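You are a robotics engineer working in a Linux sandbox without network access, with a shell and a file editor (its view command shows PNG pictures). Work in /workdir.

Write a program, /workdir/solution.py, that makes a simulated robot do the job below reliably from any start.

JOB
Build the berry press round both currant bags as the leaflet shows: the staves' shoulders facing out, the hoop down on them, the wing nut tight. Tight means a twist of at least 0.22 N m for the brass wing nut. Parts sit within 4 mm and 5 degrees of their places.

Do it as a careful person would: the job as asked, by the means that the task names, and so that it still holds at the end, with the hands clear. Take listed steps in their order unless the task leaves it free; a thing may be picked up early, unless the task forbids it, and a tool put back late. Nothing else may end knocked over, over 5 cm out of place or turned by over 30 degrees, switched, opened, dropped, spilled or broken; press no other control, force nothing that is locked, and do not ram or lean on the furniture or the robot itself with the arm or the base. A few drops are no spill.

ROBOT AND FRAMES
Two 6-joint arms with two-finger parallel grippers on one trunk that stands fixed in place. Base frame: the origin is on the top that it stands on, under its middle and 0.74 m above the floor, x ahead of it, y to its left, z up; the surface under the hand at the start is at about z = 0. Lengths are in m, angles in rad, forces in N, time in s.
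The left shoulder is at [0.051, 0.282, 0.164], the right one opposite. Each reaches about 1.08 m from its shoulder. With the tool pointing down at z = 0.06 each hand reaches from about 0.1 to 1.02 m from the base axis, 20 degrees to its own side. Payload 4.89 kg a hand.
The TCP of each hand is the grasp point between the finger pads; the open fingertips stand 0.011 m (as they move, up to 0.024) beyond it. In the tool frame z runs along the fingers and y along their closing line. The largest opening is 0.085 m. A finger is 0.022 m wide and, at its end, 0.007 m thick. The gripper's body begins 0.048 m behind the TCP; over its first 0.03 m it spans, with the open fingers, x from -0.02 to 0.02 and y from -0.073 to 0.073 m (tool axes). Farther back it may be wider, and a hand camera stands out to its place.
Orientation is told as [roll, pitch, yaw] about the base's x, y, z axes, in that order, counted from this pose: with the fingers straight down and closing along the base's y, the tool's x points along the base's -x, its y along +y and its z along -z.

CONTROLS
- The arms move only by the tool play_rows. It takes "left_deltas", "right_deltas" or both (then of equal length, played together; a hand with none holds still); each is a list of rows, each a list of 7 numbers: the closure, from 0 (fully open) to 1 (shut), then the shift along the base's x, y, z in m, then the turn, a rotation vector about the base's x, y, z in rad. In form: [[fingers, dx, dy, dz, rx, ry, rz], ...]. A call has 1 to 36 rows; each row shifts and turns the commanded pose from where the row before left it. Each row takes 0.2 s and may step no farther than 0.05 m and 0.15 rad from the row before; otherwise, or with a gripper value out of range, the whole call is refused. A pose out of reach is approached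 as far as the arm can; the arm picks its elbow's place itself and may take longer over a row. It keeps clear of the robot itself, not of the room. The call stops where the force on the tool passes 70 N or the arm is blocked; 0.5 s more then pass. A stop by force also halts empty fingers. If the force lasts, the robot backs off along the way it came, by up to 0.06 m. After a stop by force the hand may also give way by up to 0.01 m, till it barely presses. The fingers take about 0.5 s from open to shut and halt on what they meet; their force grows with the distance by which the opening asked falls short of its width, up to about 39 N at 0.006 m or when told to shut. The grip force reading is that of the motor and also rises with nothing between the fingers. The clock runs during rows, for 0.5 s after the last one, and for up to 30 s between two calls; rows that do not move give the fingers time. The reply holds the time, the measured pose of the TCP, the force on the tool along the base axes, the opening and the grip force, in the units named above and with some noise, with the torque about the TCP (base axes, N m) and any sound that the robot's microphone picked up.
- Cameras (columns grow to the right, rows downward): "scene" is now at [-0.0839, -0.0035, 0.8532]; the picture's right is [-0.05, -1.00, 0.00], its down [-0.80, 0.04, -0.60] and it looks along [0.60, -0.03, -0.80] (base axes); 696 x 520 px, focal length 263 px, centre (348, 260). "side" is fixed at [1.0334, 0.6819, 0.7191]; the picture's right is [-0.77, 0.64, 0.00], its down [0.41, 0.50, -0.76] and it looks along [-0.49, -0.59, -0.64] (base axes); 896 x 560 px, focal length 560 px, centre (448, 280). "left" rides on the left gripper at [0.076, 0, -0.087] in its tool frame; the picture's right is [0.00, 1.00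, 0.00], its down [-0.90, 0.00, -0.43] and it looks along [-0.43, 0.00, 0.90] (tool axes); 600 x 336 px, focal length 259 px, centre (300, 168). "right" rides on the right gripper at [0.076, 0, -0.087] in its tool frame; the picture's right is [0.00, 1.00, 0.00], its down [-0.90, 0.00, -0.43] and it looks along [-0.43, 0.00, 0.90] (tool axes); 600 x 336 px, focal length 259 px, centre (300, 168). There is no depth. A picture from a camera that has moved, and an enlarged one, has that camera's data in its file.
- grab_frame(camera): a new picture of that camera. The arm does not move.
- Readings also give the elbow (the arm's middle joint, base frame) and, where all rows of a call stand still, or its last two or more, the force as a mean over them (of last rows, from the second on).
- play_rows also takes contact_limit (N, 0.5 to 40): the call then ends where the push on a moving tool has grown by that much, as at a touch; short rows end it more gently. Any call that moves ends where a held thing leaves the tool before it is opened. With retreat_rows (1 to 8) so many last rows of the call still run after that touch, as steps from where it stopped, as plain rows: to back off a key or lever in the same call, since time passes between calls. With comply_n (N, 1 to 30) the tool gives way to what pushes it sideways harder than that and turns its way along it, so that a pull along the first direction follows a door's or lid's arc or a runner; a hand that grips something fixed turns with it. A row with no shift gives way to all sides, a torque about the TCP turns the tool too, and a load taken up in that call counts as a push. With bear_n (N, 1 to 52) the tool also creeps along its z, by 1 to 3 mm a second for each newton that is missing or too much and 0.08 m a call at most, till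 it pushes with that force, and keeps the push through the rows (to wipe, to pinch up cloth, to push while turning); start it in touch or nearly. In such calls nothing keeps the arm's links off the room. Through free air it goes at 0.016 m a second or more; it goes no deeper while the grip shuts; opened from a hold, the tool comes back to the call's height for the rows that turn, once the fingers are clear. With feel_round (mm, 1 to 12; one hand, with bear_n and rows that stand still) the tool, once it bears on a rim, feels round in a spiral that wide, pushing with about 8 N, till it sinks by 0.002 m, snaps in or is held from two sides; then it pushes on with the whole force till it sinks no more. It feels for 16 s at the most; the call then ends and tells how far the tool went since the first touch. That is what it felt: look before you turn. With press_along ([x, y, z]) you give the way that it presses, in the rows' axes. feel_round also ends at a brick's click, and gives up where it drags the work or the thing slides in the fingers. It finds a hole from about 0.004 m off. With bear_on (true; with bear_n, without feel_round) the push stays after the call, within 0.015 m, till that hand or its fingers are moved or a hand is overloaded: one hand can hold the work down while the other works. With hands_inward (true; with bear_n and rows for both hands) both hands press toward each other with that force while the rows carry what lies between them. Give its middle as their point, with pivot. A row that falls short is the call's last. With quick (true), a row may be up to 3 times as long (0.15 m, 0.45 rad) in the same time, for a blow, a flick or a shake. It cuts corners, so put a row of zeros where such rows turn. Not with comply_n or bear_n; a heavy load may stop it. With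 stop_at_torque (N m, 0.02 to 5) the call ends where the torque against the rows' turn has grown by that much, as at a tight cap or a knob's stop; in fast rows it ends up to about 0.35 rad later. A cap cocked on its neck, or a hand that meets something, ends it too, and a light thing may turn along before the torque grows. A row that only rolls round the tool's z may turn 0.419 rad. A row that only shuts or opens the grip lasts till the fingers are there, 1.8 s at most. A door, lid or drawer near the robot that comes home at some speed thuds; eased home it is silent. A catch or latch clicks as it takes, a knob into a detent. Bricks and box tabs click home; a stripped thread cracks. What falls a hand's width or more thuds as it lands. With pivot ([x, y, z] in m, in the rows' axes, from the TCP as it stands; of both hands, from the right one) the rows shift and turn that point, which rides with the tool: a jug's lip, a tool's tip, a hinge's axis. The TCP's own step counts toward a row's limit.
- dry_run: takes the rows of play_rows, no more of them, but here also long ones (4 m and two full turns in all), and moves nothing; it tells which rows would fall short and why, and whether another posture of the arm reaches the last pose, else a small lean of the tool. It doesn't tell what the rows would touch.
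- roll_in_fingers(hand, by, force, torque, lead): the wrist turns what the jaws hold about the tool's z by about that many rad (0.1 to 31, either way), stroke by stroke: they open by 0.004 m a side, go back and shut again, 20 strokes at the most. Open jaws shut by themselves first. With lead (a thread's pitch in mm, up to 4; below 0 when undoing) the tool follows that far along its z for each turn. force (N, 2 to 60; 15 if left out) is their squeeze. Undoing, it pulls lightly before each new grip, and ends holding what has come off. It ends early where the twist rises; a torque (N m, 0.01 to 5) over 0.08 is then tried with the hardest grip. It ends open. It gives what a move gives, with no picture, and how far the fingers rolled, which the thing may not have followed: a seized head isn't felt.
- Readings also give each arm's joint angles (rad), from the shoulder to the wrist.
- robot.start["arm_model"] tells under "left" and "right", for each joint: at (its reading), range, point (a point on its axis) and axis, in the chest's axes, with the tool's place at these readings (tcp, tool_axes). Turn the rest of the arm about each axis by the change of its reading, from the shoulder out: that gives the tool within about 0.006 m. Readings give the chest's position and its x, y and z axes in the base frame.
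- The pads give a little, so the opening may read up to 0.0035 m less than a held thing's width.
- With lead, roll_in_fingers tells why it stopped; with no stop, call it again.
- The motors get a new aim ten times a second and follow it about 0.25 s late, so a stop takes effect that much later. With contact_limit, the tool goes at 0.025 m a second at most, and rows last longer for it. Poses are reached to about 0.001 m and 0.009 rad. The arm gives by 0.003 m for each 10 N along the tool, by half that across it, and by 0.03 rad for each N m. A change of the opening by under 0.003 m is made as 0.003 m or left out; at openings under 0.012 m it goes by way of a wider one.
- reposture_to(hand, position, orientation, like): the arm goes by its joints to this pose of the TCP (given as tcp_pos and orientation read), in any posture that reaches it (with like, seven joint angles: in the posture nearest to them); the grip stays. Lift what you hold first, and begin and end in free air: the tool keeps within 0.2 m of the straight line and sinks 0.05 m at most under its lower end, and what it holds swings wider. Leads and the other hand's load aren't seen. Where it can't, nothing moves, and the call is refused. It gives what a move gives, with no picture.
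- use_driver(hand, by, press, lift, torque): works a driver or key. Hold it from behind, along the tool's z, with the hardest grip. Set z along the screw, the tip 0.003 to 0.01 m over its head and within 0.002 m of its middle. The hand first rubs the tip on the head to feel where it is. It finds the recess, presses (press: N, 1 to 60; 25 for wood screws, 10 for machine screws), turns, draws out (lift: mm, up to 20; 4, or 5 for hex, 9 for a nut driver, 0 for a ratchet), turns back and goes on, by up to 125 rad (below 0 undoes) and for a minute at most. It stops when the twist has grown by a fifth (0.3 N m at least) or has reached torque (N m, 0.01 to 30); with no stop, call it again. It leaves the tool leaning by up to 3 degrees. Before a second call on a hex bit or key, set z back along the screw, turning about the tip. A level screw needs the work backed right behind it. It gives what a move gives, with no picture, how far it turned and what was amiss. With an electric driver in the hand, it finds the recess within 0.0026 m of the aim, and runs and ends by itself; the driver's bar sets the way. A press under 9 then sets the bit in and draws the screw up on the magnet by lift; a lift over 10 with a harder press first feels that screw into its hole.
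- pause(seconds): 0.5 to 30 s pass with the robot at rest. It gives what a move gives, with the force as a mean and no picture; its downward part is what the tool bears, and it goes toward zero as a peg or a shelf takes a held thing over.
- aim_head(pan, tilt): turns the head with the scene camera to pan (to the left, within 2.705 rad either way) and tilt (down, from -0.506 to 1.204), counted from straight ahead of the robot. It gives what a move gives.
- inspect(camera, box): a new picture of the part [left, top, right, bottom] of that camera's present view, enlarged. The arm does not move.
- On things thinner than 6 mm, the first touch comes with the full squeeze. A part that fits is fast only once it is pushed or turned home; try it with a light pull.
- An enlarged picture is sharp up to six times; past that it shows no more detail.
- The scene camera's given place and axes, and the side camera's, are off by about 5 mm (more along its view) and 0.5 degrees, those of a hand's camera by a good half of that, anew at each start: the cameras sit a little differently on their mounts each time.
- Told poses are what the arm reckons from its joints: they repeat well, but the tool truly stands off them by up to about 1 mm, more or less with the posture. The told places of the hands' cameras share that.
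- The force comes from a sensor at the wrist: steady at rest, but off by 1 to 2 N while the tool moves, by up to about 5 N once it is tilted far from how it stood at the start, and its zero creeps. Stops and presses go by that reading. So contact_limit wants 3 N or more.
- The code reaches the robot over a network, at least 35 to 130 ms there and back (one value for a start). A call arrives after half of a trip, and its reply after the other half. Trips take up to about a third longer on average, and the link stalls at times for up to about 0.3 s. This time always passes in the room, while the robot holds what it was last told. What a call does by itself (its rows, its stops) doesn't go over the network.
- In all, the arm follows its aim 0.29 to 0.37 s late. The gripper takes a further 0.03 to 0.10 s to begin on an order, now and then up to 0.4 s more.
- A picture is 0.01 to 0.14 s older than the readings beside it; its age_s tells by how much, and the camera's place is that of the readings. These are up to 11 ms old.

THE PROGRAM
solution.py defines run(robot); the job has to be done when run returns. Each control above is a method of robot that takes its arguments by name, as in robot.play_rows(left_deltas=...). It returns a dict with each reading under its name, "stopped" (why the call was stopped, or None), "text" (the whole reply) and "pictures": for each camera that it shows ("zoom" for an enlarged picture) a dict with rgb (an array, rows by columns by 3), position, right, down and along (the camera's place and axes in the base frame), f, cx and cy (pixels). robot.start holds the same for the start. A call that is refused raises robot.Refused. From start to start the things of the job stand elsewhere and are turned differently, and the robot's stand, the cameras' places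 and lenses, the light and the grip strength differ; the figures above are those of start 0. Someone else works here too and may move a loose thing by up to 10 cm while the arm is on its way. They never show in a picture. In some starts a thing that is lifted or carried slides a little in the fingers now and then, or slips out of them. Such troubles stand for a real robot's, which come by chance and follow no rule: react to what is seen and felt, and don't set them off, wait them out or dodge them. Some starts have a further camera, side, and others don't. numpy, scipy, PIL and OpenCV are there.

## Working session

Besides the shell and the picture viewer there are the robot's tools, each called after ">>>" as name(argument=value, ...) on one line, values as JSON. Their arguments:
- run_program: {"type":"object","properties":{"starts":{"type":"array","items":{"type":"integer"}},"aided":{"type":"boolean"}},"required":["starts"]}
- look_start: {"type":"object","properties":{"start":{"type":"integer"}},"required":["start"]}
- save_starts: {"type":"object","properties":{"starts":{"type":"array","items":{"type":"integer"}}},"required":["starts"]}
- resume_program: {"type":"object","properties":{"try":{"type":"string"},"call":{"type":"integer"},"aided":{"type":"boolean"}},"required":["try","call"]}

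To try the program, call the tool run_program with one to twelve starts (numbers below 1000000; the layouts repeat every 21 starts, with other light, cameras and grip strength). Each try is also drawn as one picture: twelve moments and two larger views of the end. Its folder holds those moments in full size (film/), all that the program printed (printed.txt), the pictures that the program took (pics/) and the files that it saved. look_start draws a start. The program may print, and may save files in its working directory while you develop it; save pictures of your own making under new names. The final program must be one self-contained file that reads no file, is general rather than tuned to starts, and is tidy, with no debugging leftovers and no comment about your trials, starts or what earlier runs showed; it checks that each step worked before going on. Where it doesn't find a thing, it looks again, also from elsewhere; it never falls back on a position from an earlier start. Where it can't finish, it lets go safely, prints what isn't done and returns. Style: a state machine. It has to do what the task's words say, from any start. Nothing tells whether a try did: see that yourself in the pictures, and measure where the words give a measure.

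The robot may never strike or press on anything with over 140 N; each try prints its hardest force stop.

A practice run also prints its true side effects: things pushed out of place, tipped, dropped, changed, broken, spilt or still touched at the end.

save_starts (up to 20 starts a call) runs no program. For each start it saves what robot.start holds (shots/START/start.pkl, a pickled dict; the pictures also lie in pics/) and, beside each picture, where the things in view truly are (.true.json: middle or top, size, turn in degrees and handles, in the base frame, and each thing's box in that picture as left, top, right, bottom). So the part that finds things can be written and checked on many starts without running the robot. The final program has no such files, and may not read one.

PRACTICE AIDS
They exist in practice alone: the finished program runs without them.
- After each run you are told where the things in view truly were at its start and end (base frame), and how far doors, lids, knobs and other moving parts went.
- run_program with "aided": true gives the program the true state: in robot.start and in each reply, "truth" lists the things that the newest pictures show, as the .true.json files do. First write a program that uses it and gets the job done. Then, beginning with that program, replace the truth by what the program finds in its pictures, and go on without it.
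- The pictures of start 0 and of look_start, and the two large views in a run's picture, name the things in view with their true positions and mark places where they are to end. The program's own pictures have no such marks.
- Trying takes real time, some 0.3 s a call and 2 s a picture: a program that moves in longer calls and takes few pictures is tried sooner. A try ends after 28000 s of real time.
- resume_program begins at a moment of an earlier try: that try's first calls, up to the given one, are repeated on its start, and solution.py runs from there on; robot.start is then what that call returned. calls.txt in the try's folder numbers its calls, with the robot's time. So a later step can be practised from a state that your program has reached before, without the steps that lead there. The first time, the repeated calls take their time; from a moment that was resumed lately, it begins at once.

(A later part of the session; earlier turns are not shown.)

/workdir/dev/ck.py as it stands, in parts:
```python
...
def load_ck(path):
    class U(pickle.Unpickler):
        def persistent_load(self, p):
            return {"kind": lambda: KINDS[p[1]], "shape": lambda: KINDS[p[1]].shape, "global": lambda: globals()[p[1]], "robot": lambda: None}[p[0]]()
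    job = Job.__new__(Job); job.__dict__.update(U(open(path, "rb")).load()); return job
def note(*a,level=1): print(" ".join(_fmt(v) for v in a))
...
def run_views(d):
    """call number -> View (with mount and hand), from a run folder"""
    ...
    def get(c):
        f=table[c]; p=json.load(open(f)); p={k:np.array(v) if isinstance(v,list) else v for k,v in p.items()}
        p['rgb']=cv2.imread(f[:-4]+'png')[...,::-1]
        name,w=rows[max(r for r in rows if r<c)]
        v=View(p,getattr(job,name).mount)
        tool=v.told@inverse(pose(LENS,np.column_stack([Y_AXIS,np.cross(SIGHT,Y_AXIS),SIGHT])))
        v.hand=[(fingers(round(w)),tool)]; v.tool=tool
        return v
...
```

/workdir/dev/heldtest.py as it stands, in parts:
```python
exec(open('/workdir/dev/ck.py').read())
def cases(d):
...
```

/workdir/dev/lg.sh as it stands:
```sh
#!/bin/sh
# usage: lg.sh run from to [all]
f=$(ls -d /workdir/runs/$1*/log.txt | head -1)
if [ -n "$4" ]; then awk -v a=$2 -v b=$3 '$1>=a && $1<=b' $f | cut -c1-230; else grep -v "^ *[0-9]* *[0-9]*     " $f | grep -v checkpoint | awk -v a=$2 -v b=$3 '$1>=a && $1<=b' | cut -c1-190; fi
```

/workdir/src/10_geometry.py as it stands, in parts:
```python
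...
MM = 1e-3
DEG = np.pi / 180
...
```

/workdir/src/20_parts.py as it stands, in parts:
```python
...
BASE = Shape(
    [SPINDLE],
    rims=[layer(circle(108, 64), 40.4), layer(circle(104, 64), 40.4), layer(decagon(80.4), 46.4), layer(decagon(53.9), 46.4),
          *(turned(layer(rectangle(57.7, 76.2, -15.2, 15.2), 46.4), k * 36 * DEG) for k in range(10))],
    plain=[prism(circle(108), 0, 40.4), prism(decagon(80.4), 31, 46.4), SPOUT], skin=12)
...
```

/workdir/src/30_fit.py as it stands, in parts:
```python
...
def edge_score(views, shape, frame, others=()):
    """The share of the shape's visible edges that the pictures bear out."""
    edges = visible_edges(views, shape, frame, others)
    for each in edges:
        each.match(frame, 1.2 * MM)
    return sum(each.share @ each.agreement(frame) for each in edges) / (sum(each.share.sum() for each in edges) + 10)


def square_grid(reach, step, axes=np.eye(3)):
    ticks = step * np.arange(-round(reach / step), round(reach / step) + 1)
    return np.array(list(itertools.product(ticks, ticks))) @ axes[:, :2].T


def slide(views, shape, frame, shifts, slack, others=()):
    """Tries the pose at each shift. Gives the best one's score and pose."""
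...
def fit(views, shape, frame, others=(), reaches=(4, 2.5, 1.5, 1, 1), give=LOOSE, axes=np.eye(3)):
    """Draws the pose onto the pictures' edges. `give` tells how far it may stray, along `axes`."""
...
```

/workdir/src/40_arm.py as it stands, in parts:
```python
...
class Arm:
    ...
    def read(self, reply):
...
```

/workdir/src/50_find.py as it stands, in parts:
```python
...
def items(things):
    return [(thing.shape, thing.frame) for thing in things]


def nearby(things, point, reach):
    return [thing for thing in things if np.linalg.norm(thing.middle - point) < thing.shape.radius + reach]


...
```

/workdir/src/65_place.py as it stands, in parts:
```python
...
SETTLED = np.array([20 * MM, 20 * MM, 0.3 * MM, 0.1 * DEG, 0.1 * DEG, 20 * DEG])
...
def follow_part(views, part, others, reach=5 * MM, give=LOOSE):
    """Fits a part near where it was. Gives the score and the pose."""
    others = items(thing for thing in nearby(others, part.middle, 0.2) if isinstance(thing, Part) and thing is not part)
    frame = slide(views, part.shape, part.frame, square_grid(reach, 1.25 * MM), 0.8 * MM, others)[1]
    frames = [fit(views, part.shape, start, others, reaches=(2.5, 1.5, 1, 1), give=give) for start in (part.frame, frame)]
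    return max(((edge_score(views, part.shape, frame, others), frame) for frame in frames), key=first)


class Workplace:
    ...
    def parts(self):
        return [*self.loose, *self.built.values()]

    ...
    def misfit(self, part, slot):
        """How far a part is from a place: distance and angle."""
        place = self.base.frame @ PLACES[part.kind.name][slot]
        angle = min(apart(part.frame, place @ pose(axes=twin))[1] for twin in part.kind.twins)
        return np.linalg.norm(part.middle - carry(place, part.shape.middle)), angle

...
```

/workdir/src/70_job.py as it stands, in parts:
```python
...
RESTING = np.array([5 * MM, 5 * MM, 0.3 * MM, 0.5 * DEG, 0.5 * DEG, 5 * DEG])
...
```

```bash
cd /workdir; for s in 0 1 2 3 13 14; do tail -1 runs/017_start$s/log.txt | cut -c1-60; done; dev/lg.sh 017_start0 480 800 | grep -v "base\|seen" | head -80
```

```text
 700   907 leaflet 0.726 [0.276 0.063] -2.68
 809  1123 leaflet 0.747 [0.292 0.077] 3.29
1192  1165     right 12 {} at [399.9 -259.6 420.1] roll -0.0
 758   958 leaflet 0.794 [0.275 0.011] -7.97
2008  1864     left 12 {} at [399.7 259.8 420.0] roll 0.0737
1073  1112 leaflet 0.722 [0.292 -0.1] -3.32
 483   595   in hand 0.848 0.79 [0 -0.9 0.6] [-0.379 -0.483 -0.401] 23.9
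 487   601   lowered [0.6 0.2 -1] [0.1 -0.3 1] [-0.02 0.02 0.03] True
 494   605   misfit 0.904 0.51
 494   606 == plate 0 right [0.649 -0.304 0.018] merit 1.01 16 10 t 710.8
 504   616   gripped -0.6 38.7 [-0.3 -0.3 0.1]
 508   625   in hand 0.842 0.793 [-1.5 0.3 0.1] [-0.074 -0.041 0.035] 30.4
 513   632   lowered [0.1 0 46.2] [-0.4 0.2 0.1] [-0.08 -0.05 -0.01] True
 515   634   in hand 0.841 0.791 [-0.241 -0.388 0.278] [0.103 0.011 0.015] 30.4
 520   641   lowered [-0.4 -0 45.8] [0.5 -0.1 -1.4] [0 0.06 0] True
 524   646   felt [2.5 -0.3 45.9] [0.2 -0.2 -1.8] [0.03 0.01 -0.01]
 528   652   felt [0.3 1.6 45.9] [-0.4 0 -1.4] [-0.01 -0.08 0.01]
 532   657   felt [-0.9 1.7 45.8] [0.5 -0.2 -1.7] [0.02 0.07 0]
 536   662   felt [-2.3 0.4 45.8] [-0.4 0 -1.8] [0 -0.05 0]
 540   667   felt [-1 -1.8 45.8] [0.6 -0.1 -1.5] [0.02 0.07 0]
 544   672   felt [0.5 -2 45.8] [0.2 -0.1 -1.6] [0.01 0.02 0]
 544   672 !! Setback the plate does not go down
 547   679   in hand 0.813 0.765 [-0.08 0.14 -0.166] [-0.308 -0.104 0.093] 30.4
 551   683   lowered [-0 0.3 7.3] [0.5 -0.2 1.2] [0.02 0.02 0.02] True
 557   687 == plate 0 right [0.53 -0.27 0.017] merit 1.01 16 10 t 1064.5
 563   691 == plate 0 right [0.532 -0.27 0.019] merit 1.01 16 10 t 1071.8
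 572   696   gripped 0.9 39.1 [0 -0.2 3.3]
 575   703   in hand 0.55 0.797 [0.6 -0 -2.5] [-0.3 7.2 0.8] 30.4
 580   717   lowered [-0.3 0 0.9] [0.4 -0.9 -1.4] [0.06 0.02 0.04] True
 587   722   misfit 0.69 0.171
 587   722 == nut 0 left [0.46 0.245 0.025] merit 0.774 16 10 t 960.4
 597   731   gripped -0.6 38.2 [-0.1 -0.1 0.4]
 601   743   in hand 0.848 0.799 [-1.5 -0.7 -0.7] [0.306 -0.022 -0.021] 30.4
 605   749   lowered [0.2 -0.7 1.3] [0 -0.5 -2.4] [0.01 -0.1 0.03] True
 615   775   stroke 1 [468.9 -11.7 179.1] -2.89 [-4.1 -2.7 2.2] [0.05 -0.03 0.02] 30.4 False
 623   787   stroke 2 [468.3 -13.1 178.0] -2.89 [-0.4 0.2 2.5] [0.02 -0.06 0.03] 30.4 False
 631   800   stroke 3 [468.8 -11.9 176.4] -2.91 [-3.3 -2.9 3] [0.08 -0.07 0.03] 30.4 False
 639   812   stroke 4 [469.2 -11.5 174.4] -2.9 [-3.3 -3.3 3.2] [0.22 0.08 0.02] 30.4 False
 647   822   stroke 5 [468.2 -12.8 173.2] -2.9 [0.2 -2.9 2.5] [0.11 0 0.03] 30.4 False
 655   843   stroke 6 [468.6 -11.5 171.4] -2.91 [0.1 -4.9 2.1] [0.15 -0.21 -0.01] 30.4 False
 663   853   stroke 7 [469.9 -11.9 171.0] 1.79 [0.1 0.1 0.1] [-0.2 -0.35 -0.32] 30.4 True
 669   864   twist 1.76 [0.27 0.2 0.19 0.18 0.14] -0.02 0.849 30.4 [-1.4 0.8 0.9]
 675   875   twist 1.65 [0.4 0.33 0.27 0.22 0.22] -0.02 0.65 30.4 [-1.7 1.4 2.4]
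 681   885   twist 1.57 [0.52 0.43 0.39 0.32 0.31] -0.02 0.549 30.9 [0.4 -0.3 -0.1]
 687   891   final hoop 0 0.778 0.54 0.333
 687   891   final board 1 0.706 0.958 0.99
 687   891   final board 0 0.736 0.683 1.21
 687   891   final block 0 0.684 2.15 0.984
 687   891   final block 1 0.703 2 1.27
 687   891   final plate 0 0.785 1.1 0.134
 690   895 leaflet 0.745 [0.273 -0.006] -2.76
 699   905 leaflet 0.72 [0.276 0.063] -2.66
 700   907 leaflet 0.726 [0.276 0.063] -2.68
```

View /workdir/runs/017_start0/film.png

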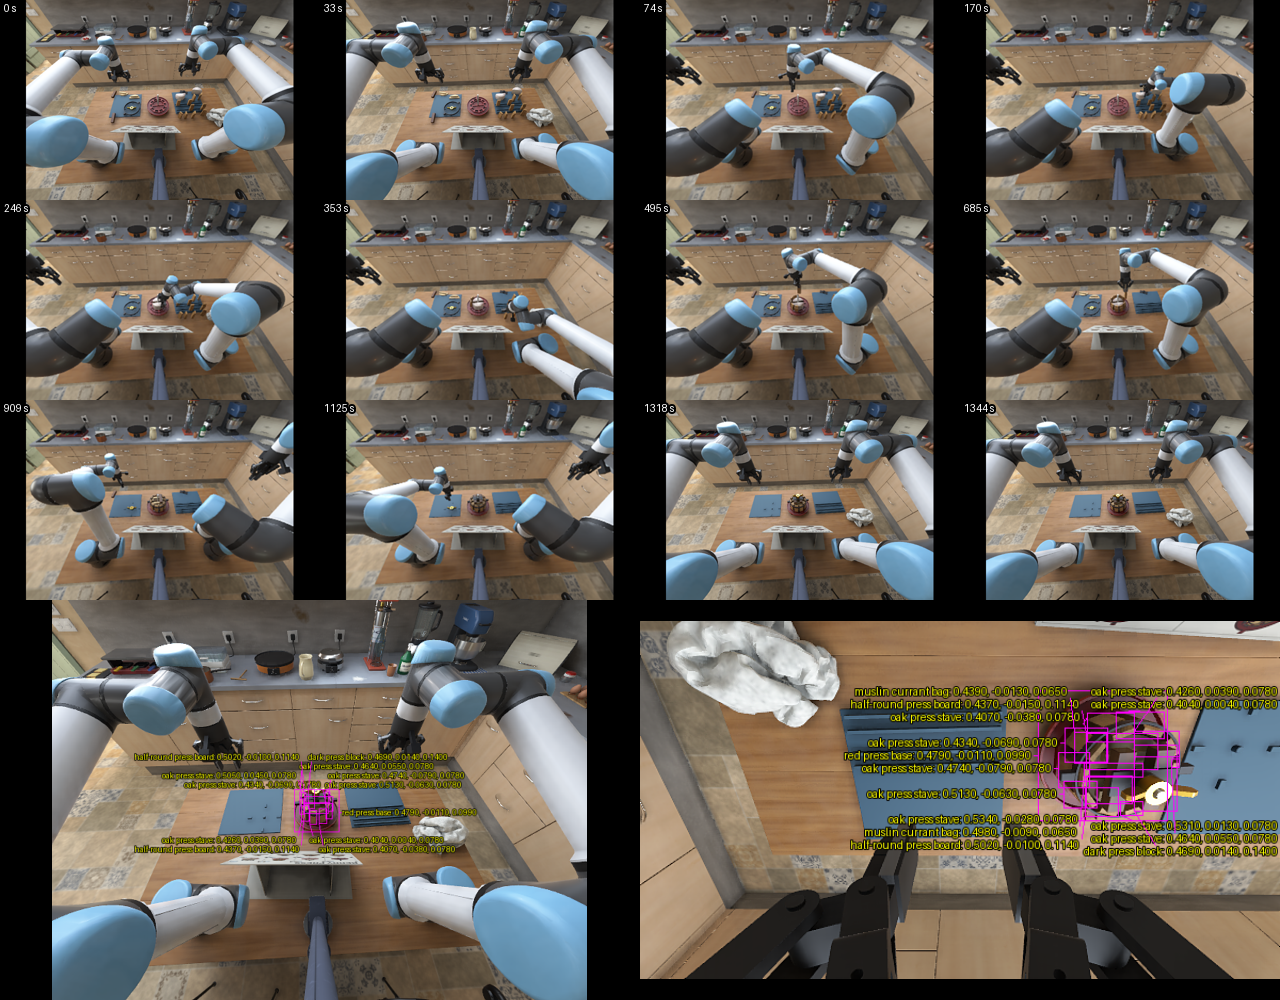

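```bash
cd /workdir; dev/lg.sh 017_start3 0 800 | grep -v "  base" | awk '$1<170 || $1>470' | head -150
```

```text
  14    14 leaflet 0.794 [0.273 -0.014] -7.4
  40    32 base 0.521 [0.476 0.077] 20.7
  52    45 mount right 6 [1 1.4 -4.4] [0.004 -0.103 0.502] 0.932 [0.477 0.081] 92.3
  52    80 stock right missing {'hoop': 1, 'board': 2, 'block': 2, 'nut': 1}
  91   111 mount left 6 [-0.4 -1 -3.6] [0.1 0.049 0.253] 0.945 [0.478 0.08] 92.6
  91   122 stock left missing {}
  91   127 == bag 1 right [0.557 -0.158 0.044] merit 0.903 16 10 t 97.4
  95   134   seen 0.704 [-2.2 0.7 -0] 0.541 tilt 1.39 z 8.47
  98   137   seen 0.806 [0.101 0.133 -0.411] 0.227 tilt 1.19 z 8.24
 101   139   gripped 0 30.4 [0.7 0.1 1.1]
 104   144   in hand 0.854 0.81 [-0.4 0.5 0.8] [1.1 0.2 0.6] 42
 108   152   lowered [0.7 0.6 1.3] [0.3 0.1 -0.6] [0.07 0.01 0.03] True
 115   157   seen 0.792 [-1.4 -0.1 0.9] 0.676 tilt 0.3 z 30.8
 115   157   misfit 1.68 0.664
 115   157 == bag 0 right [0.55 -0.276 0.043] merit 0.176 6 3 t 198.4
 118   161   seen 0.723 [-0.5 1.2 -0] 0.943 tilt 0.643 z 8.42
 121   163   seen 0.781 [0.2 -0.8 1] 0.528 tilt 0.805 z 9.46
 124   166   gripped -3.9 30.6 [1 0.2 -0.3]
 128   172   in hand 0.832 0.797 [0.2 2.4 0.9] [0.4 -0.4 -1.5] 38.1
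 128   172 !! Setback the bag has slid in the fingers
 131   178   in hand 0.853 0.824 [-0.243 -0.014 0.689] [-0.209 -0.16 -0.556] 38.1
 134   181   lowered [0.4 0.077 0.62] [-0.2 0 0.4] [0 -0.04 -0.01] True
 140   184   seen 0.763 [0.6 -0.6 1] 0.758 tilt 0.594 z 0.79
 140   187 == bag 0 right [0.576 -0.465 0.036] merit 0.417 16 3 t 252.1
 143   189   seen 0.686 [-1 0.6 0.1] 0.243 tilt 0.785 z 0.812
 146   191   seen 0.765 [0.026 -0.203 -0.401] 0.343 tilt 0.523 z 0.491
 149   193   gripped -0.9 30.8 [0.1 -0.4 0.6]
 152   199   in hand 0.836 0.783 [0 0.9 0.2] [0.075 0.058 -0.495] 41.1
 156   206   lowered [-0.1 0.5 1] [0.3 0.3 -0.8] [0.08 0.03 0.02] True
 163   211   seen 0.805 [-0.9 0.2 1.2] 0.385 tilt 0.317 z 31.1
 163   211   misfit 2.72 0.364
 163   212 == stave 0 right [0.599 -0.072 0.057] merit 0.955 16 10 t 298.3
 166   217   seen 0.899 [-1 2.1 -0] 0.37 tilt 0.305 z 8.62
 169   219   seen 0.917 [-0.005 -0.444 -0.519] 0.138 tilt 0.348 z 8.09
 473   562   seen 0.862 [0.1 0.4 1] 0.572 tilt 0.488 z 9.11
 473   563 == stave 4 right [0.515 -0.3 0.057] merit 0.792 16 10 t 884.3
 476   566   seen 0.808 [1.3 0.4 -0] 0.534 tilt 0.476 z 9.1
 479   568   seen 0.834 [-0.3 -0.9 -1] 0.498 tilt 0.297 z 8.22
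 482   570   gripped 0.1 30.9 [0.5 0.4 2.7]
 486   578   in hand 0.848 0.799 [-0.431 0.753 0.403] [0.165 0.232 0.756] 12.1
 490   586   lowered [0.12 0.325 0.13] [0.3 0.4 2.1] [-0.03 0.01 0.02] True
 497   590   seen 0.833 [0.673 -0.663 0.435] 0.516 tilt 0.375 z 30.4
 497   590   misfit 0.766 0.56
 497   591 == hoop 0 left [0.464 0.338 0.025] merit 0.912 16 10 t 154.2
 501   597   seen 0.898 [-0.268 -0.025 0.091] 0.113 tilt 0.173 z 16.8
 504   599   seen 0.925 [-0.047 0.031 -0.033] 0.0745 tilt 0.225 z 16.7
 507   601   gripped 0.1 30.6 [0.9 -0.1 1.1]
 510   607   in hand 0.93 0.879 [0.091 -0.151 0.271] [-0.17 -0.018 -0.144] 14.1
 514   613   lowered [0.9 0.6 -0.3] [0.8 -0.4 1] [0.16 0.03 -0.01] True
 521   617   seen 0.877 [-0.39 0.179 -0.279] 0.171 tilt 0.0438 z 104.7
 521   617   misfit 1.16 0.222
 521   621 == board 0 left [0.624 0.321 0.022] merit 0.437 16 3 t 980.2
 524   626   seen 0.861 [0.482 0.528 -0.188] 0.339 tilt 0.0612 z 8.11
 527   627   seen 0.88 [-0.214 -0.487 -0.767] 0.351 tilt 0.356 z 7.1
 530   629   gripped 0.1 30.6 [1.2 -0.6 1.4]
 534   637   in hand 0.798 0.746 [1.3 -0.5 -0.2] [0.031 -0.207 0.152] 14.1
 538   646   lowered [-0.463 -0.545 -0.676] [-0.4 0 1.2] [0.15 -0.07 0.02] True
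 545   651   seen 0.895 [-0.104 -0.702 -0.406] 0.215 tilt 0.0617 z 99.5
 545   651   misfit 1.11 0.339
 545   652 == board 1 left [0.638 0.555 0.021] merit 0.392 16 3 t 1034.5
 548   656   seen 0.864 [-0.3 1.3 -0.2] 0.225 tilt 7.73 z -0.266
 551   658   seen 0.883 [0.157 0.161 -0.123] 0.191 tilt 7.59 z -0.224
 554   660   gripped 0.1 31 [0.1 0.1 0.6]
 557   667   in hand 0.85 0.798 [-1.5 0.9 0.2] [-0.183 0.28 0.212] 14.1
 561   675   lowered [-0.088 0.006 0.536] [0.4 -0.9 1.9] [0.13 0.06 -0.08] True
 568   680   seen 0.839 [0.103 0.3 0.051] 0.278 tilt 0.277 z 99.8
 568   680   misfit 1.11 2.48
 568   684 == block 0 left [0.466 0.561 0.017] merit 0.731 16 10 t 1082.9
 571   689   seen 0.899 [0.192 0.084 -0.024] 0.533 tilt 10 z -0.999
 574   690   seen 0.914 [-0.118 0.124 0.469] 0.255 tilt 10.1 z -0.451
 577   693   gripped 0 31.1 [0.3 0.1 0.5]
 581   701   in hand 0.859 0.8 [-0.3 1.3 -0.2] [0.3 -0.2 0.8] 24
 585   708   lowered [0.585 -0.323 0.154] [-1.2 -0.8 0.9] [0.1 -0.14 -0.01] True
 592   713   seen 0.858 [0.028 0 -0.377] 0.415 tilt 0.412 z 127.3
 592   713   misfit 0.709 0.435
 592   715 == block 1 left [0.456 0.458 0.02] merit 0.571 16 10 t 1131.7
 595   719   seen 0.879 [0.238 0.586 -0.015] 0.339 tilt 0.515 z 7.94
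 598   721   seen 0.921 [0.032 -0.071 -0.37] 0.316 tilt 0.82 z 7.33
 601   723   gripped 0 30.5 [0.1 -0.9 0.1]
 604   730   in hand 0.845 0.793 [0.2 1.3 -0.1] [-0.013 0.137 0] 24
 608   736   lowered [0.356 -0.124 0.417] [-0.3 -0.7 1.3] [0.08 -0.04 0.04] True
 615   742   seen 0.778 [0.8 0.3 -0.2] 0.304 tilt 0.159 z 127.7
 615   742   misfit 0.904 0.288
 615   742 == plate 0 right [0.641 -0.229 0.018] merit 1.01 16 10 t 937.8
 619   748   seen 0.866 [-1.3 0.7 -0.1] 0.134 tilt 0.0966 z 8.91
 622   750   seen 0.834 [0.106 0.174 -0.215] 0.109 tilt 0.118 z 8.64
 625   753   gripped -0.6 31.2 [0.7 1 1.9]
 628   759   in hand 0.833 0.78 [-0.8 0.5 0.2] [-0.16 -0.02 0.009] 30.4
 633   771   lowered [-0.016 0.565 0.554] [0.6 0.4 0.2] [-0.04 0.09 0.04] True
 640   776   seen 0.773 [-0.265 -0.276 0.177] 0.338 tilt 0.301 z 152.0
 640   776   misfit 0.726 0.576
 640   776 == nut 0 left [0.464 0.338 0.025] merit 0.774 16 10 t 1186.6
 644   781   seen 0.878 [-0.493 0.054 0.068] 0.189 tilt 0.116 z 8.66
 647   783   seen 0.861 [0.286 0.317 -0.786] 0.413 tilt 0.327 z 7.81
 650   786   gripped -0.6 31 [0.2 -0.5 0.2]
 653   793   in hand 0.873 0.819 [0.128 0.423 -0.197] [0.251 0.096 0.067] 30.4
 657   800   lowered [0.343 -0.306 0.404] [0.4 -0.7 -2.1] [0.1 -0.01 0.02] True
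 663   815   seen 0.884 [-0.169 -0.556 0.059] 0.345 tilt 0.339 z 179.6
 667   824   stroke 1 [478.5 80.9 178.0] -2.91 [2.3 2.8 2.4] [0.08 -0.03 0.05] 30.4 False
 671   828   seen 0.904 [-0.525 -0.063 0.1] 0.297 tilt 0.179 z 178.0
 675   836   stroke 2 [477.8 82.4 176.8] -2.89 [-0.5 -1 -0.1] [0.05 -0.2 0.06] 30.4 False
 679   839   seen 0.863 [-0.06 0.253 0.032] 0.295 tilt 0.987 z 176.5
 683   849   stroke 3 [478.5 81.1 175.1] -2.91 [2.3 2.1 2.6] [0.11 -0.21 0.06] 30.4 False
 687   853   seen 0.885 [0.496 -0.605 0.038] 0.29 tilt 0.365 z 175.0
 691   862   stroke 4 [478.3 81.2 173.3] -2.9 [2.3 2.8 2.7] [0.03 0.02 0.04] 30.4 False
 695   865   seen 0.9 [-0.44 -0.446 0.094] 0.28 tilt 0.409 z 173.3
 699   877   stroke 5 [478.2 82.3 172.0] -2.89 [-2.1 2.1 2.6] [-0.08 -0.13 0.06] 30.4 False
 703   880   seen 0.866 [0.51 -0.624 0.028] 0.222 tilt 0.632 z 171.9
 707   897   stroke 6 [478.1 81 170.3] -2.9 [1.6 2.9 3] [0.17 -0.03 0.03] 30.4 False
 711   901   seen 0.87 [-0.208 -0.452 0.069] 0.127 tilt 0.151 z 170.3
 715   907   stroke 7 [476.7 80.5 170.0] 1.84 [0.1 -0.5 0.6] [0.11 -0.08 -0.23] 30.4 True
 721   915   twist 1.81 [0.33 0.3 0.22 0.18 0.14] 0.03 0.0448 30.4 [0.5 -1.8 0.2]
 727   923   twist 1.69 [0.48 0.39 0.31 0.27 0.25] 0.03 0.145 30.8 [-0.4 -0.4 0.5]
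 733   930   twist 1.61 [0.45 0.33 0.27 0.24 0.2] 0.03 -0.0556 31.2 [-0.6 0 0.5]
 739   936   twist 1.52 [0.56 0.56 0.46 0.42 0.36] 0.03 0.0435 31.7 [2.4 0.6 0.3]
 745   942   final hoop 0 0.8 1.08 0.226
 745   942   final board 0 0.748 2.4 0.595
 745   942   final board 1 0.696 2.52 5.26
 745   942   final block 0 0.741 2.79 1.06
 745   942   final block 1 0.732 1.61 1.41
 745   942   final plate 0 0.802 0.217 1.82
 748   946 leaflet 0.791 [0.273 -0.014] -7.42
 757   956 leaflet 0.794 [0.275 0.011] -7.98
 758   958 leaflet 0.794 [0.275 0.011] -7.97
```

```bash
cd /workdir; dev/lg.sh 017_start0 494 590 all | cut -c1-200 | head -90; ls runs/017_start0/o05*
```

```text
 494   605   seen 0.796 [0.382 0.635 -0.076] 0.556 tilt 0.0726 z 127.9
 494   605   misfit 0.904 0.51
 494   605 checkpoint  17
 494   606 == plate 0 right [0.649 -0.304 0.018] merit 1.01 16 10 t 710.8
 495   609     left 31 {} at [339.8 559.7 480.1] roll -0.901 F [0.3 -0.3 -0.3] T [0.04 0.01 -0.02] w 33.6 None
 496   610     right 3 {} at [340.2 -560.1 479.7] roll 0.909 F [0.2 0 -1] T [0 0.03 -0.02] w 46.8 None
 497   612     right 29 {} at [695.9 -321.3 140.9] roll -1.87 F [-0.2 0.1 0.2] T [-0.02 -0.04 0.01] w 46.8 None
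 498   612   seen 0.817 [0.6 0.8 0] 0.463 tilt 0.139 z 9.01
 499   613     right 6 {} at [648.8 -303.2 70.6] roll -1.9 F [0.2 0.4 0] T [-0.05 0.02 0.01] w 46.8 None
 500   614     right 4 {'contact_limit': 8} at [649.6 -304.2 70.8] roll -1.9 F [0.2 0 0.1] T [0.01 0.02 0.01] w 46.8 None
 501   614   seen 0.872 [-0.081 -0.114 0.01] 0.289 tilt 0.305 z 8.91
 502   614     right 4 {} at [650.4 -302.8 70.9] roll -1.89 F [-0.1 0.2 0.1] T [-0.04 -0.03 0.01] w 46.8 None
 503   615     right 8 {'contact_limit': 6} at [649.8 -302.9 40.8] roll -1.89 F [0.2 -0.1 0.4] T [0.02 0.02 0.01] w 46.8 None
 504   616     right 3 {} at [649.3 -303.7 40.9] roll -1.89 F [-0.3 -0.3 0.1] T [-0.04 0.02 0] w 30.4 None
 504   616   gripped -0.6 38.7 [-0.3 -0.3 0.1]
 505   617     right 5 {'contact_limit': 20} at [649.2 -303.6 60.4] roll -1.89 F [0.3 0.1 -1.8] T [-0.02 0.05 -0.03] w 30.4 None
 506   624     right 36 {} at [470.2 -10 248.7] roll 1.08 F [0.2 -0.1 -2] T [0.02 0.01 0] w 30.4 None
 507   624     right 1 {} at [470.0 -9.9 248.5] roll 1.08 F [0.1 -0.1 -2.2] T [0.02 -0.01 -0.01] w 30.4 None
 508   625   in hand 0.842 0.793 [-1.5 0.3 0.1] [-0.074 -0.041 0.035] 30.4
 509   626   base 0.403 [-2.8 3.2 -0.1] -0.901
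 510   627     right 4 {} at [466.7 -8.7 249.5] roll 1.07 F [0.2 0 -1.7] T [0 0.02 0.01] w 30.4 None
 511   628     right 4 {'contact_limit': 8} at [466.9 -8.8 231.4] roll 1.07 F [0.1 0.2 -1.7] T [-0.02 0.01 0] w 30.4 None
 512   630     right 36 {'contact_limit': 6} at [466.7 -9 230.1] roll 1.07 F [0.1 0 -2] T [0.02 0.02 0] w 30.4 stopped in row 6 (right hand): the force on the tool changed by as much as was asked; the
 513   632     right 36 {'contact_limit': 8} at [467.0 -8.5 230.1] roll 1.07 F [-0.4 0.2 0.1] T [-0.08 -0.05 -0.01] w 30.4 stopped in row 5 (right hand): the force on the tool changed by as much as wa
 513   632   lowered [0.1 0 46.2] [-0.4 0.2 0.1] [-0.08 -0.05 -0.01] True
 514   633     right 4 {'contact_limit': 15} at [466.9 -8.4 249.2] roll 1.07 F [0.4 0 -2.2] T [-0.01 0.05 0] w 30.4 None
 515   634   in hand 0.841 0.791 [-0.241 -0.388 0.278] [0.103 0.011 0.015] 30.4
 516   635   base 0.458 [-1.2 -1.2 -0] 1.46
 517   636     right 4 {} at [465.3 -9.9 248.5] roll 1.1 F [0.4 0.1 -2] T [-0.01 0.07 -0.01] w 30.4 None
 518   637     right 4 {'contact_limit': 8} at [465.0 -9.9 232.6] roll 1.09 F [0.1 0.1 -1.9] T [-0.02 0.01 0] w 30.4 None
 519   639     right 36 {'contact_limit': 6} at [464.9 -9.9 230.0] roll 1.09 F [0.6 0 -1.4] T [-0.02 0.09 0] w 30.4 stopped in row 6 (right hand): the force on the tool changed by as much as was asked
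 520   641     right 36 {'contact_limit': 8} at [464.9 -10 230.0] roll 1.09 F [0.5 -0.1 -1.4] T [0 0.06 0] w 30.4 stopped in row 5 (right hand): the force on the tool changed by as much as was asked; 
 520   641   lowered [-0.4 -0 45.8] [0.5 -0.1 -1.4] [0 0.06 0] True
 521   642     right 4 {} at [464.9 -10.1 232.8] roll 1.09 F [0.1 -0.2 -1.9] T [0.02 0.02 -0.01] w 30.4 None
 522   643     right 4 {} at [467.9 -10.2 233.0] roll 1.09 F [0.2 -0.3 -1.5] T [0.03 0.02 -0.01] w 30.4 None
 523   645     right 36 {'contact_limit': 6} at [467.8 -10.3 230.1] roll 1.09 F [0.7 -0.1 -1.9] T [0.02 0.1 -0.01] w 30.4 stopped in row 7 (right hand): the force on the tool changed by as much as was
 524   646     right 36 {'contact_limit': 8} at [467.8 -10.3 230.1] roll 1.09 F [0.2 -0.2 -1.8] T [0.03 0.01 -0.01] w 30.4 stopped in row 5 (right hand): the force on the tool changed by as much as wa
 524   646   felt [2.5 -0.3 45.9] [0.2 -0.2 -1.8] [0.03 0.01 -0.01]
 525   647     right 4 {} at [467.8 -10.2 233.2] roll 1.09 F [0.6 0.2 -2] T [-0.03 0.08 -0.02] w 30.4 None
 526   649     right 4 {} at [466.0 -8.1 232.8] roll 1.09 F [0.3 0 -1.6] T [0.01 0.03 -0.01] w 30.4 None
 527   650     right 36 {'contact_limit': 6} at [465.7 -8.4 230.1] roll 1.09 F [-0.1 0 -1.6] T [-0.01 -0.03 0] w 30.4 stopped in row 6 (right hand): the force on the tool changed by as much as was ask
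 528   652     right 36 {'contact_limit': 8} at [465.6 -8.4 230.1] roll 1.09 F [-0.4 0 -1.4] T [-0.01 -0.08 0.01] w 30.4 stopped in row 5 (right hand): the force on the tool changed by as much as was 
 528   652   felt [0.3 1.6 45.9] [-0.4 0 -1.4] [-0.01 -0.08 0.01]
 529   653     right 4 {} at [465.7 -8.1 233.0] roll 1.09 F [-0.1 0.4 -1.3] T [-0.07 -0.04 0] w 30.4 None
 530   654     right 4 {} at [464.8 -7.9 232.7] roll 1.09 F [0.4 0.1 -1.4] T [-0.01 0.04 -0.01] w 30.4 None
 531   655     right 36 {'contact_limit': 6} at [464.5 -8.3 230.0] roll 1.09 F [0.5 -0.2 -1.6] T [0.03 0.07 0.01] w 30.4 stopped in row 7 (right hand): the force on the tool changed by as much as was 
 532   657     right 36 {'contact_limit': 8} at [464.4 -8.3 230.0] roll 1.09 F [0.5 -0.2 -1.7] T [0.02 0.07 0] w 30.4 stopped in row 5 (right hand): the force on the tool changed by as much as was ask
 532   657   felt [-0.9 1.7 45.8] [0.5 -0.2 -1.7] [0.02 0.07 0]
 533   658     right 4 {} at [464.4 -8.4 233.1] roll 1.09 F [0.2 -0.1 -1.4] T [0.02 0.02 0] w 30.4 None
 534   658     right 4 {} at [463.3 -9.5 232.5] roll 1.1 F [-0.2 0.7 -1.9] T [-0.08 -0.01 0] w 30.4 None
 535   660     right 36 {'contact_limit': 6} at [463.1 -9.6 230.0] roll 1.1 F [-0.5 0 -2] T [0.01 -0.08 0.01] w 30.4 stopped in row 7 (right hand): the force on the tool changed by as much as was aske
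 536   662     right 36 {'contact_limit': 8} at [463.0 -9.6 230.0] roll 1.1 F [-0.4 0 -1.8] T [0 -0.05 0] w 30.4 stopped in row 5 (right hand): the force on the tool changed by as much as was asked; t
 536   662   felt [-2.3 0.4 45.8] [-0.4 0 -1.8] [0 -0.05 0]
 537   663     right 4 {} at [463.3 -9.6 233.1] roll 1.1 F [0 -0.2 -1.5] T [0.04 0 0] w 30.4 None
 538   663     right 4 {} at [463.8 -11.8 232.4] roll 1.1 F [0.7 0.2 -1.8] T [-0.01 0.1 -0.01] w 30.4 None
 539   665     right 36 {'contact_limit': 6} at [463.9 -11.9 230.1] roll 1.1 F [0.3 -0.3 -1.6] T [0.04 0.03 0] w 30.4 stopped in row 7 (right hand): the force on the tool changed by as much as was ask
 540   667     right 36 {'contact_limit': 8} at [464.3 -11.8 230.0] roll 1.1 F [0.6 -0.1 -1.5] T [0.02 0.07 0] w 30.4 stopped in row 5 (right hand): the force on the tool changed by as much as was ask
 540   667   felt [-1 -1.8 45.8] [0.6 -0.1 -1.5] [0.02 0.07 0]
 541   668     right 4 {} at [464.6 -11.9 232.7] roll 1.1 F [0.2 -0.1 -1.9] T [0.03 0.01 0] w 30.4 None
 542   669     right 4 {} at [466.1 -12 233.5] roll 1.1 F [0 0.1 -1.8] T [0 0 0] w 30.4 None
 543   671     right 36 {'contact_limit': 6} at [465.9 -11.9 230.0] roll 1.1 F [0.1 -0.4 -1.8] T [0.05 0 0] w 30.4 stopped in row 7 (right hand): the force on the tool changed by as much as was asked;
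 544   672     right 36 {'contact_limit': 8} at [465.8 -12 230.0] roll 1.1 F [0.2 -0.1 -1.6] T [0.01 0.02 0] w 30.4 stopped in row 5 (right hand): the force on the tool changed by as much as was asked
 544   672   felt [0.5 -2 45.8] [0.2 -0.1 -1.6] [0.01 0.02 0]
 544   672 !! Setback the plate does not go down
 545   674     right 4 {'contact_limit': 15} at [466.2 -12 249.1] roll 1.1 F [0.2 0 -1.7] T [0 0.03 0] w 30.4 None
 546   678     right 27 {} at [528.7 -269.4 72.3] roll -0.0306 F [0.1 0.1 -0.9] T [-0.03 0.03 0.01] w 30.4 None
 547   679   in hand 0.813 0.765 [-0.08 0.14 -0.166] [-0.308 -0.104 0.093] 30.4
 548   681     right 4 {} at [529.5 -270.6 71.5] roll -0.0311 F [0 0.1 -1.9] T [-0.02 0 0.01] w 30.4 None
 549   682     right 6 {'contact_limit': 8} at [529.3 -269.9 47.8] roll -0.0367 F [2.8 0.2 2.9] T [-0.02 0.17 0.02] w 30.4 None
 550   683     right 10 {'contact_limit': 6} at [529.3 -269.7 47.3] roll -0.0371 F [0.5 -0.3 1.2] T [0.04 0.03 0.01] w 30.4 stopped in row 5 (right hand): the force on the tool changed by as much as w
 551   683     right 10 {'contact_limit': 8} at [528.9 -269.7 47.3] roll -0.0371 F [0.5 -0.2 1.2] T [0.02 0.02 0.02] w 30.4 stopped in row 5 (right hand): the force on the tool changed by as much as w
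 551   683   lowered [-0 0.3 7.3] [0.5 -0.2 1.2] [0.02 0.02 0.02] True
 552   684     right 3 {} at [528.9 -269.7 47.3] roll -0.0371 F [0.1 -0.2 0.7] T [0.03 0.02 0.02] w 41.2 None
 553   685     right 6 {'contact_limit': 8} at [528.8 -269.5 77.3] roll -0.0376 F [0.4 0 -0.3] T [-0.02 0.06 0] w 41.2 None
 555   686     right 3 {} at [528.8 -269.5 77.3] roll -0.0376 F [0.7 0.1 -0.6] T [-0.02 0.11 0] w 41.2 None
 556   686     right 6 {} at [528.2 -229.3 107.3] roll -0.121 F [0.3 -0.2 -0.2] T [0.02 0.04 0] w 41.2 None
 557   687   seen 0.564 [-0.01 -0.586 -0.441] 1.06 tilt 0.575 z 7.17
 557   687 checkpoint  17
 557   687 == plate 0 right [0.53 -0.27 0.017] merit 1.01 16 10 t 1064.5
 558   688     right 3 {} at [528.3 -229.3 107.2] roll -0.121 F [0 -0.3 -0.3] T [0.03 0 0] w 47.3 None
 559   689     right 5 {} at [529.8 -220.5 139.1] roll -0.122 F [-0.2 0.1 -0.1] T [-0.01 -0.02 -0.02] w 47.3 None
 560   689   seen 0.517 [1.8 -0.2 0.1] 0.442 tilt 0.564 z 7.24
 561   690     right 6 {} at [530.5 -269.9 69.3] roll -0.0189 F [0.4 0.3 0.3] T [-0.05 0.07 0] w 47.3 None
 562   690     right 4 {'contact_limit': 8} at [530.5 -269.9 69.3] roll -0.0189 F [0.5 0.2 0] T [-0.03 0.08 0.01] w 47.3 None
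 563   690   seen 0.553 [-0.1 0.5 2.4] 0.64 tilt 0.829 z 9.4
 563   690 checkpoint  17
 563   691 == plate 0 right [0.532 -0.27 0.019] merit 1.01 16 10 t 1071.8
 564   691     right 3 {} at [530.4 -269.9 69.3] roll -0.0189 F [0.3 0.1 0.1] T [-0.02 0.04 0.01] w 47.3 None
 565   692     right 6 {} at [531.2 -220.7 141.6] roll -0.119 F [0.2 -0.3 0.3] T [0.05 0.01 -0.01] w 47.3 None
 566   692   seen 0.547 [0.117 -0.315 0.239] 0.886 tilt 1.11 z 9.46
runs/017_start0/o0501_approach.jpg
runs/017_start0/o0508_held.jpg
runs/017_start0/o0509_base.jpg
runs/017_start0/o0515_held.jpg
runs/017_start0/o0516_base.jpg
runs/017_start0/o0547_held.jpg
runs/017_start0/o0557_put.jpg
runs/017_start0/o0563_approach.jpg
runs/017_start0/o0569_approach.jpg
runs/017_start0/o0575_held.jpg
runs/017_start0/o0576_base.jpg
runs/017_start0/o0586_base.jpg
runs/017_start0/o0587_put.jpg
runs/017_start0/o0594_approach.jpg
```

```bash
cd /workdir; cat dev/mont.py; python - <<'EOF'
import cv2, numpy as np
d='runs/017_start0/'
ims=[cv2.imread(d+f) for f in ('o0508_held.jpg','o0509_base.jpg','o0516_base.jpg','o0557_put.jpg','o0576_base.jpg','o0586_base.jpg')]
cv2.imwrite('pics/m.jpg',np.vstack([np.hstack(ims[k:k+2]) for k in (0,2,4)]))
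EOF
dev/lg.sh 017_start0 380 600 | grep "base\|=="
```

```text
from PIL import Image, ImageDraw
import numpy as np
def mont(ims,path='/tmp/a.png',cols=3,scale=1.0,labels=None):
    ims=[Image.fromarray(np.ascontiguousarray(i)) if isinstance(i,np.ndarray) else i for i in ims]
    w=int(max(i.size[0] for i in ims)*scale); h=int(max(i.size[1] for i in ims)*scale)
    rows=-(-len(ims)//cols)
    W=Image.new('RGB',(w*min(cols,len(ims)),h*rows))
    for k,i in enumerate(ims):
        i=i.resize((int(i.size[0]*scale),int(i.size[1]*scale)),Image.LANCZOS)
        if labels: ImageDraw.Draw(i).text((3,3),str(labels[k]),fill='yellow')
        W.paste(i,((k%cols)*w,(k//cols)*h))
    W.save(path)
 389   475   base 0.723 [-0.8 1.2 -0.1] 0.129
 398   485   base 0.871 [0.193 0.092 -0.04] -0.0263
 399   489 == board 1 left [0.609 0.234 0.022] merit 0.437 16 3 t 752.7
 412   502   base 0.868 [0.132 0.057 -0.048] 0.468
 421   513   base 0.819 [0.014 -0.131 -0.13] -0.481
 422   515 == board 0 left [0.654 0.366 0.021] merit 0.392 16 3 t 800.0
 435   531   base 0.794 [-0.221 0.528 0.04] 0.362
 444   543   base 0.817 [-0.035 -0.377 0.091] -0.305
 445   545 == block 0 left [0.366 0.403 0.019] merit 0.748 16 10 t 846.7
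 459   563   base 0.858 [-0.071 0.233 -0.166] -0.00988
 468   573   base 0.853 [0.239 -0.077 -0.044] 0.00429
 469   575 == block 1 left [0.659 0.463 0.012] merit 0.571 16 10 t 897.7
 484   596   base 0.869 [-0.004 -0.368 -0.201] -0.0205
 493   605   base 0.848 [0.137 0.092 -0.123] -0.0466
 494   606 == plate 0 right [0.649 -0.304 0.018] merit 1.01 16 10 t 710.8
 509   626   base 0.403 [-2.8 3.2 -0.1] -0.901
 516   635   base 0.458 [-1.2 -1.2 -0] 1.46
 557   687 == plate 0 right [0.53 -0.27 0.017] merit 1.01 16 10 t 1064.5
 563   691 == plate 0 right [0.532 -0.27 0.019] merit 1.01 16 10 t 1071.8
 576   703   base 0.76 [3.4 -2.4 -0.1] -0.582
 586   721   base 0.808 [-0.238 -0.24 -0.083] -0.11
 587   722 == nut 0 left [0.46 0.245 0.025] merit 0.774 16 10 t 960.4
```

View /workdir/pics/m.jpg

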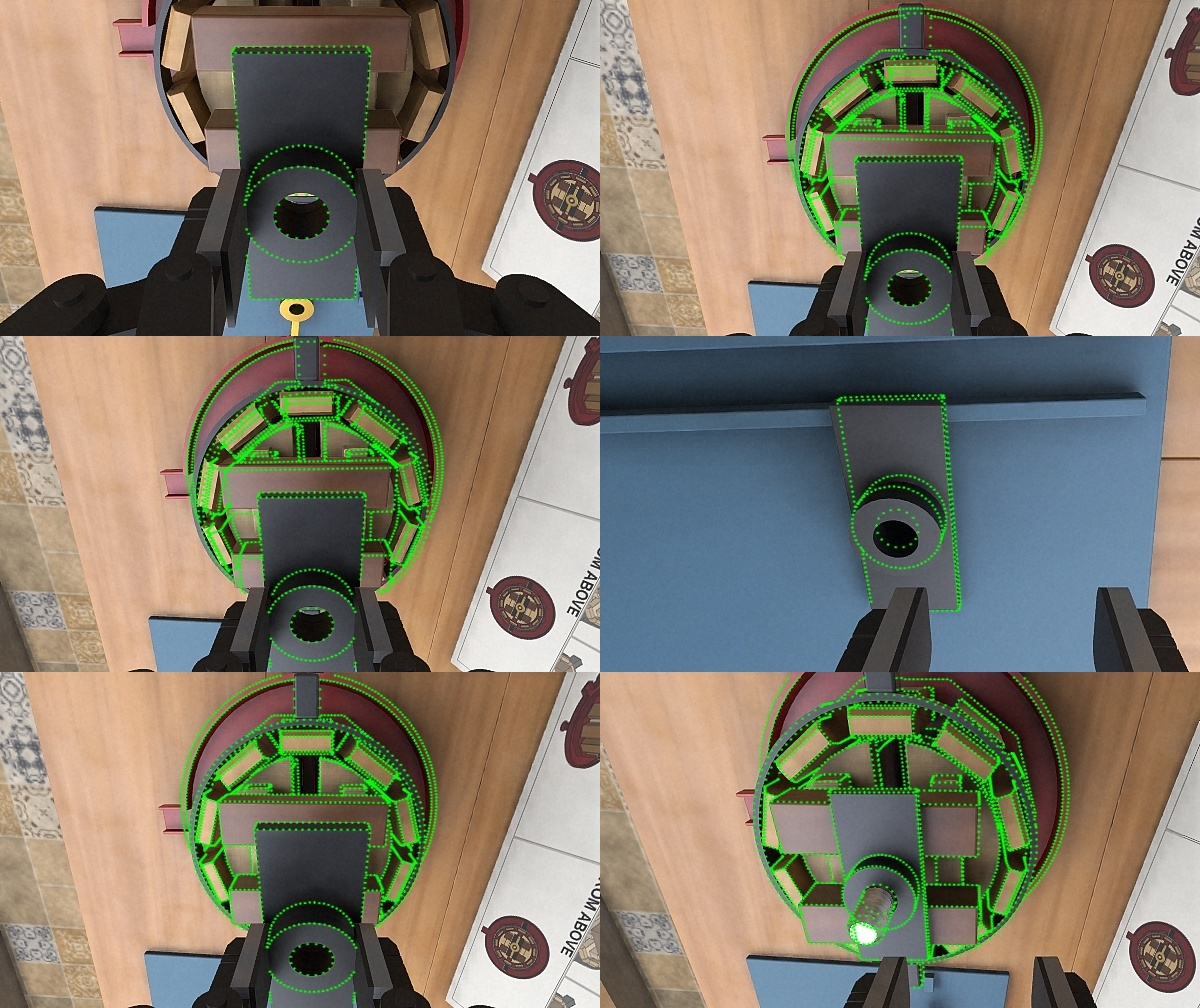

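```bash
cd /workdir; cat > dev/t1.py <<'EOF'
exec(open('/workdir/dev/ck.py').read())
d='/workdir/runs/017_start0'; get=run_views(d); job=load_ck(d+'/ck0494.pkl')
others=items(nearby(job.parts(),job.base.middle,0.25))
for c in (509,516,576):
    views=[get(c)]
    for name,start in (('kept',job.base.frame),('slid',slide(views,BASE,job.base.frame,square_grid(5*MM,MM),0.7*MM,others)[1])):
        f=fit(views,BASE,start,others,reaches=(2,1.5,1,1),give=SETTLED)
        note(c,name,(start-job.base.frame)[:3,3]/MM,(f-job.base.frame)[:3,3]/MM,edge_score(views,BASE,f,others))
d='/workdir/runs/017_start3'; get=run_views(d); job=load_ck(sorted(glob.glob(d+'/ck*tight.pkl'))[0])
for c in sorted(int(os.path.basename(f)[1:5]) for f in glob.glob(d+'/o*.jpg')):
    if c<568: continue
    v=get(c); out=[]
    for key in (('board',0),('board',1),('block',0),('block',1),('plate',0)):
        p=job.built[key]; keep=p.frame
        oth=[q for k,q in job.built.items() if not (k[0]=='block' and c<590+23*k[1]) and not (k[0]=='plate' and c<635) and not (k[0]=='nut' and c<660)]
        s,p.frame=follow_part([v],p,oth,2.5*MM,RESTING); dist,ang=job.misfit(p,key[1]); p.frame=keep
        out.append(f"{key[0][:3]}{key[1]} {s:.2f} {dist/MM:.1f} {ang/DEG:.1f}" if s>.45 else '-'*17)
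    print(c,' | '.join(out))
EOF
python dev/t1.py
```

```text
509 kept [0 0 0] [-0.65 -0.487 -0.125] 0.722
509 slid [0 0 0] [-0.65 -0.487 -0.125] 0.722
516 kept [0 0 0] [-0.479 -0.307 -0.111] 0.734
516 slid [0 0 0] [-0.479 -0.307 -0.111] 0.734
576 kept [0 0 0] [-0.648 -0.389 -0.07] 0.725
576 slid [-2 4 0] [-1.8 3.5 -0.2] 0.388
568 boa0 0.74 2.7 0.4 | boa1 0.80 3.1 5.0 | ----------------- | ----------------- | pla0 0.49 0.7 0.9
574 ----------------- | ----------------- | ----------------- | ----------------- | -----------------
581 boa0 0.65 1.9 0.5 | ----------------- | ----------------- | ----------------- | -----------------
582 boa0 0.70 1.8 0.7 | boa1 0.84 2.4 4.9 | ----------------- | ----------------- | -----------------
591 boa0 0.72 1.7 0.3 | boa1 0.69 2.4 4.7 | blo0 0.73 1.0 0.6 | ----------------- | -----------------
592 boa0 0.76 1.7 0.4 | boa1 0.79 2.5 4.9 | blo0 0.81 1.2 0.6 | blo1 0.45 1.6 0.8 | -----------------
598 ----------------- | ----------------- | ----------------- | ----------------- | -----------------
604 boa0 0.48 2.1 0.3 | boa1 0.86 2.3 4.9 | blo0 0.75 3.0 0.5 | ----------------- | -----------------
605 boa0 0.47 2.1 0.5 | boa1 0.82 2.5 4.9 | blo0 0.71 1.4 0.3 | ----------------- | -----------------
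614 boa0 0.62 1.4 0.5 | boa1 0.72 2.4 4.9 | blo0 0.77 1.7 0.3 | blo1 0.64 1.3 1.1 | -----------------
615 boa0 0.64 1.6 0.5 | boa1 0.79 2.4 4.8 | blo0 0.82 1.8 0.3 | blo1 0.72 1.3 1.4 | -----------------
622 ----------------- | ----------------- | ----------------- | ----------------- | -----------------
628 boa0 0.49 2.0 1.4 | ----------------- | blo0 0.68 1.0 0.9 | blo1 0.47 1.5 0.7 | -----------------
629 boa0 0.58 1.9 1.3 | boa1 0.58 1.6 5.4 | blo0 0.68 1.1 0.8 | ----------------- | -----------------
639 boa0 0.73 1.9 0.7 | boa1 0.68 1.9 5.1 | blo0 0.71 0.7 0.7 | blo1 0.69 1.0 0.7 | pla0 0.69 2.0 0.9
640 boa0 0.74 2.1 0.5 | boa1 0.76 2.0 5.1 | blo0 0.72 0.6 0.6 | blo1 0.72 0.9 0.7 | pla0 0.76 2.0 0.8
647 ----------------- | ----------------- | ----------------- | ----------------- | -----------------
653 boa0 0.58 0.9 1.2 | boa1 0.60 2.1 4.0 | blo0 0.66 1.7 0.5 | blo1 0.56 1.2 0.1 | pla0 0.70 0.7 0.5
654 boa0 0.70 1.6 0.4 | boa1 0.73 2.5 4.9 | blo0 0.73 1.6 0.6 | blo1 0.57 1.3 0.3 | pla0 0.71 0.7 0.4
663 boa0 0.75 1.5 0.5 | boa1 0.66 2.4 4.8 | blo0 0.76 1.7 0.4 | blo1 0.61 1.3 0.5 | pla0 0.83 0.8 0.4
671 boa0 0.64 1.6 0.3 | boa1 0.68 2.1 4.7 | blo0 0.68 1.8 0.4 | blo1 0.52 2.0 0.2 | pla0 0.73 1.4 0.4
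679 boa0 0.77 1.7 0.4 | boa1 0.79 2.5 4.9 | blo0 0.78 1.5 0.5 | blo1 0.64 1.2 0.3 | pla0 0.75 0.7 0.6
687 boa0 0.77 1.6 0.4 | boa1 0.73 2.4 4.8 | blo0 0.76 1.7 0.5 | blo1 0.62 1.4 0.3 | pla0 0.81 0.8 0.4
695 boa0 0.66 1.8 0.4 | boa1 0.71 2.2 4.7 | blo0 0.71 1.8 0.4 | blo1 0.48 1.6 0.2 | pla0 0.73 1.2 0.4
703 boa0 0.74 1.6 0.4 | boa1 0.76 2.3 4.8 | blo0 0.77 1.3 0.6 | blo1 0.62 1.2 0.4 | pla0 0.75 0.9 0.6
711 boa0 0.76 1.4 0.5 | boa1 0.71 2.2 4.9 | blo0 0.78 1.6 0.5 | blo1 0.70 1.2 0.1 | pla0 0.85 0.9 0.5
745 boa0 0.72 2.6 0.6 | boa1 0.69 2.9 5.6 | blo0 0.67 3.1 1.3 | blo1 0.73 1.5 1.3 | pla0 0.67 0.5 1.7
```

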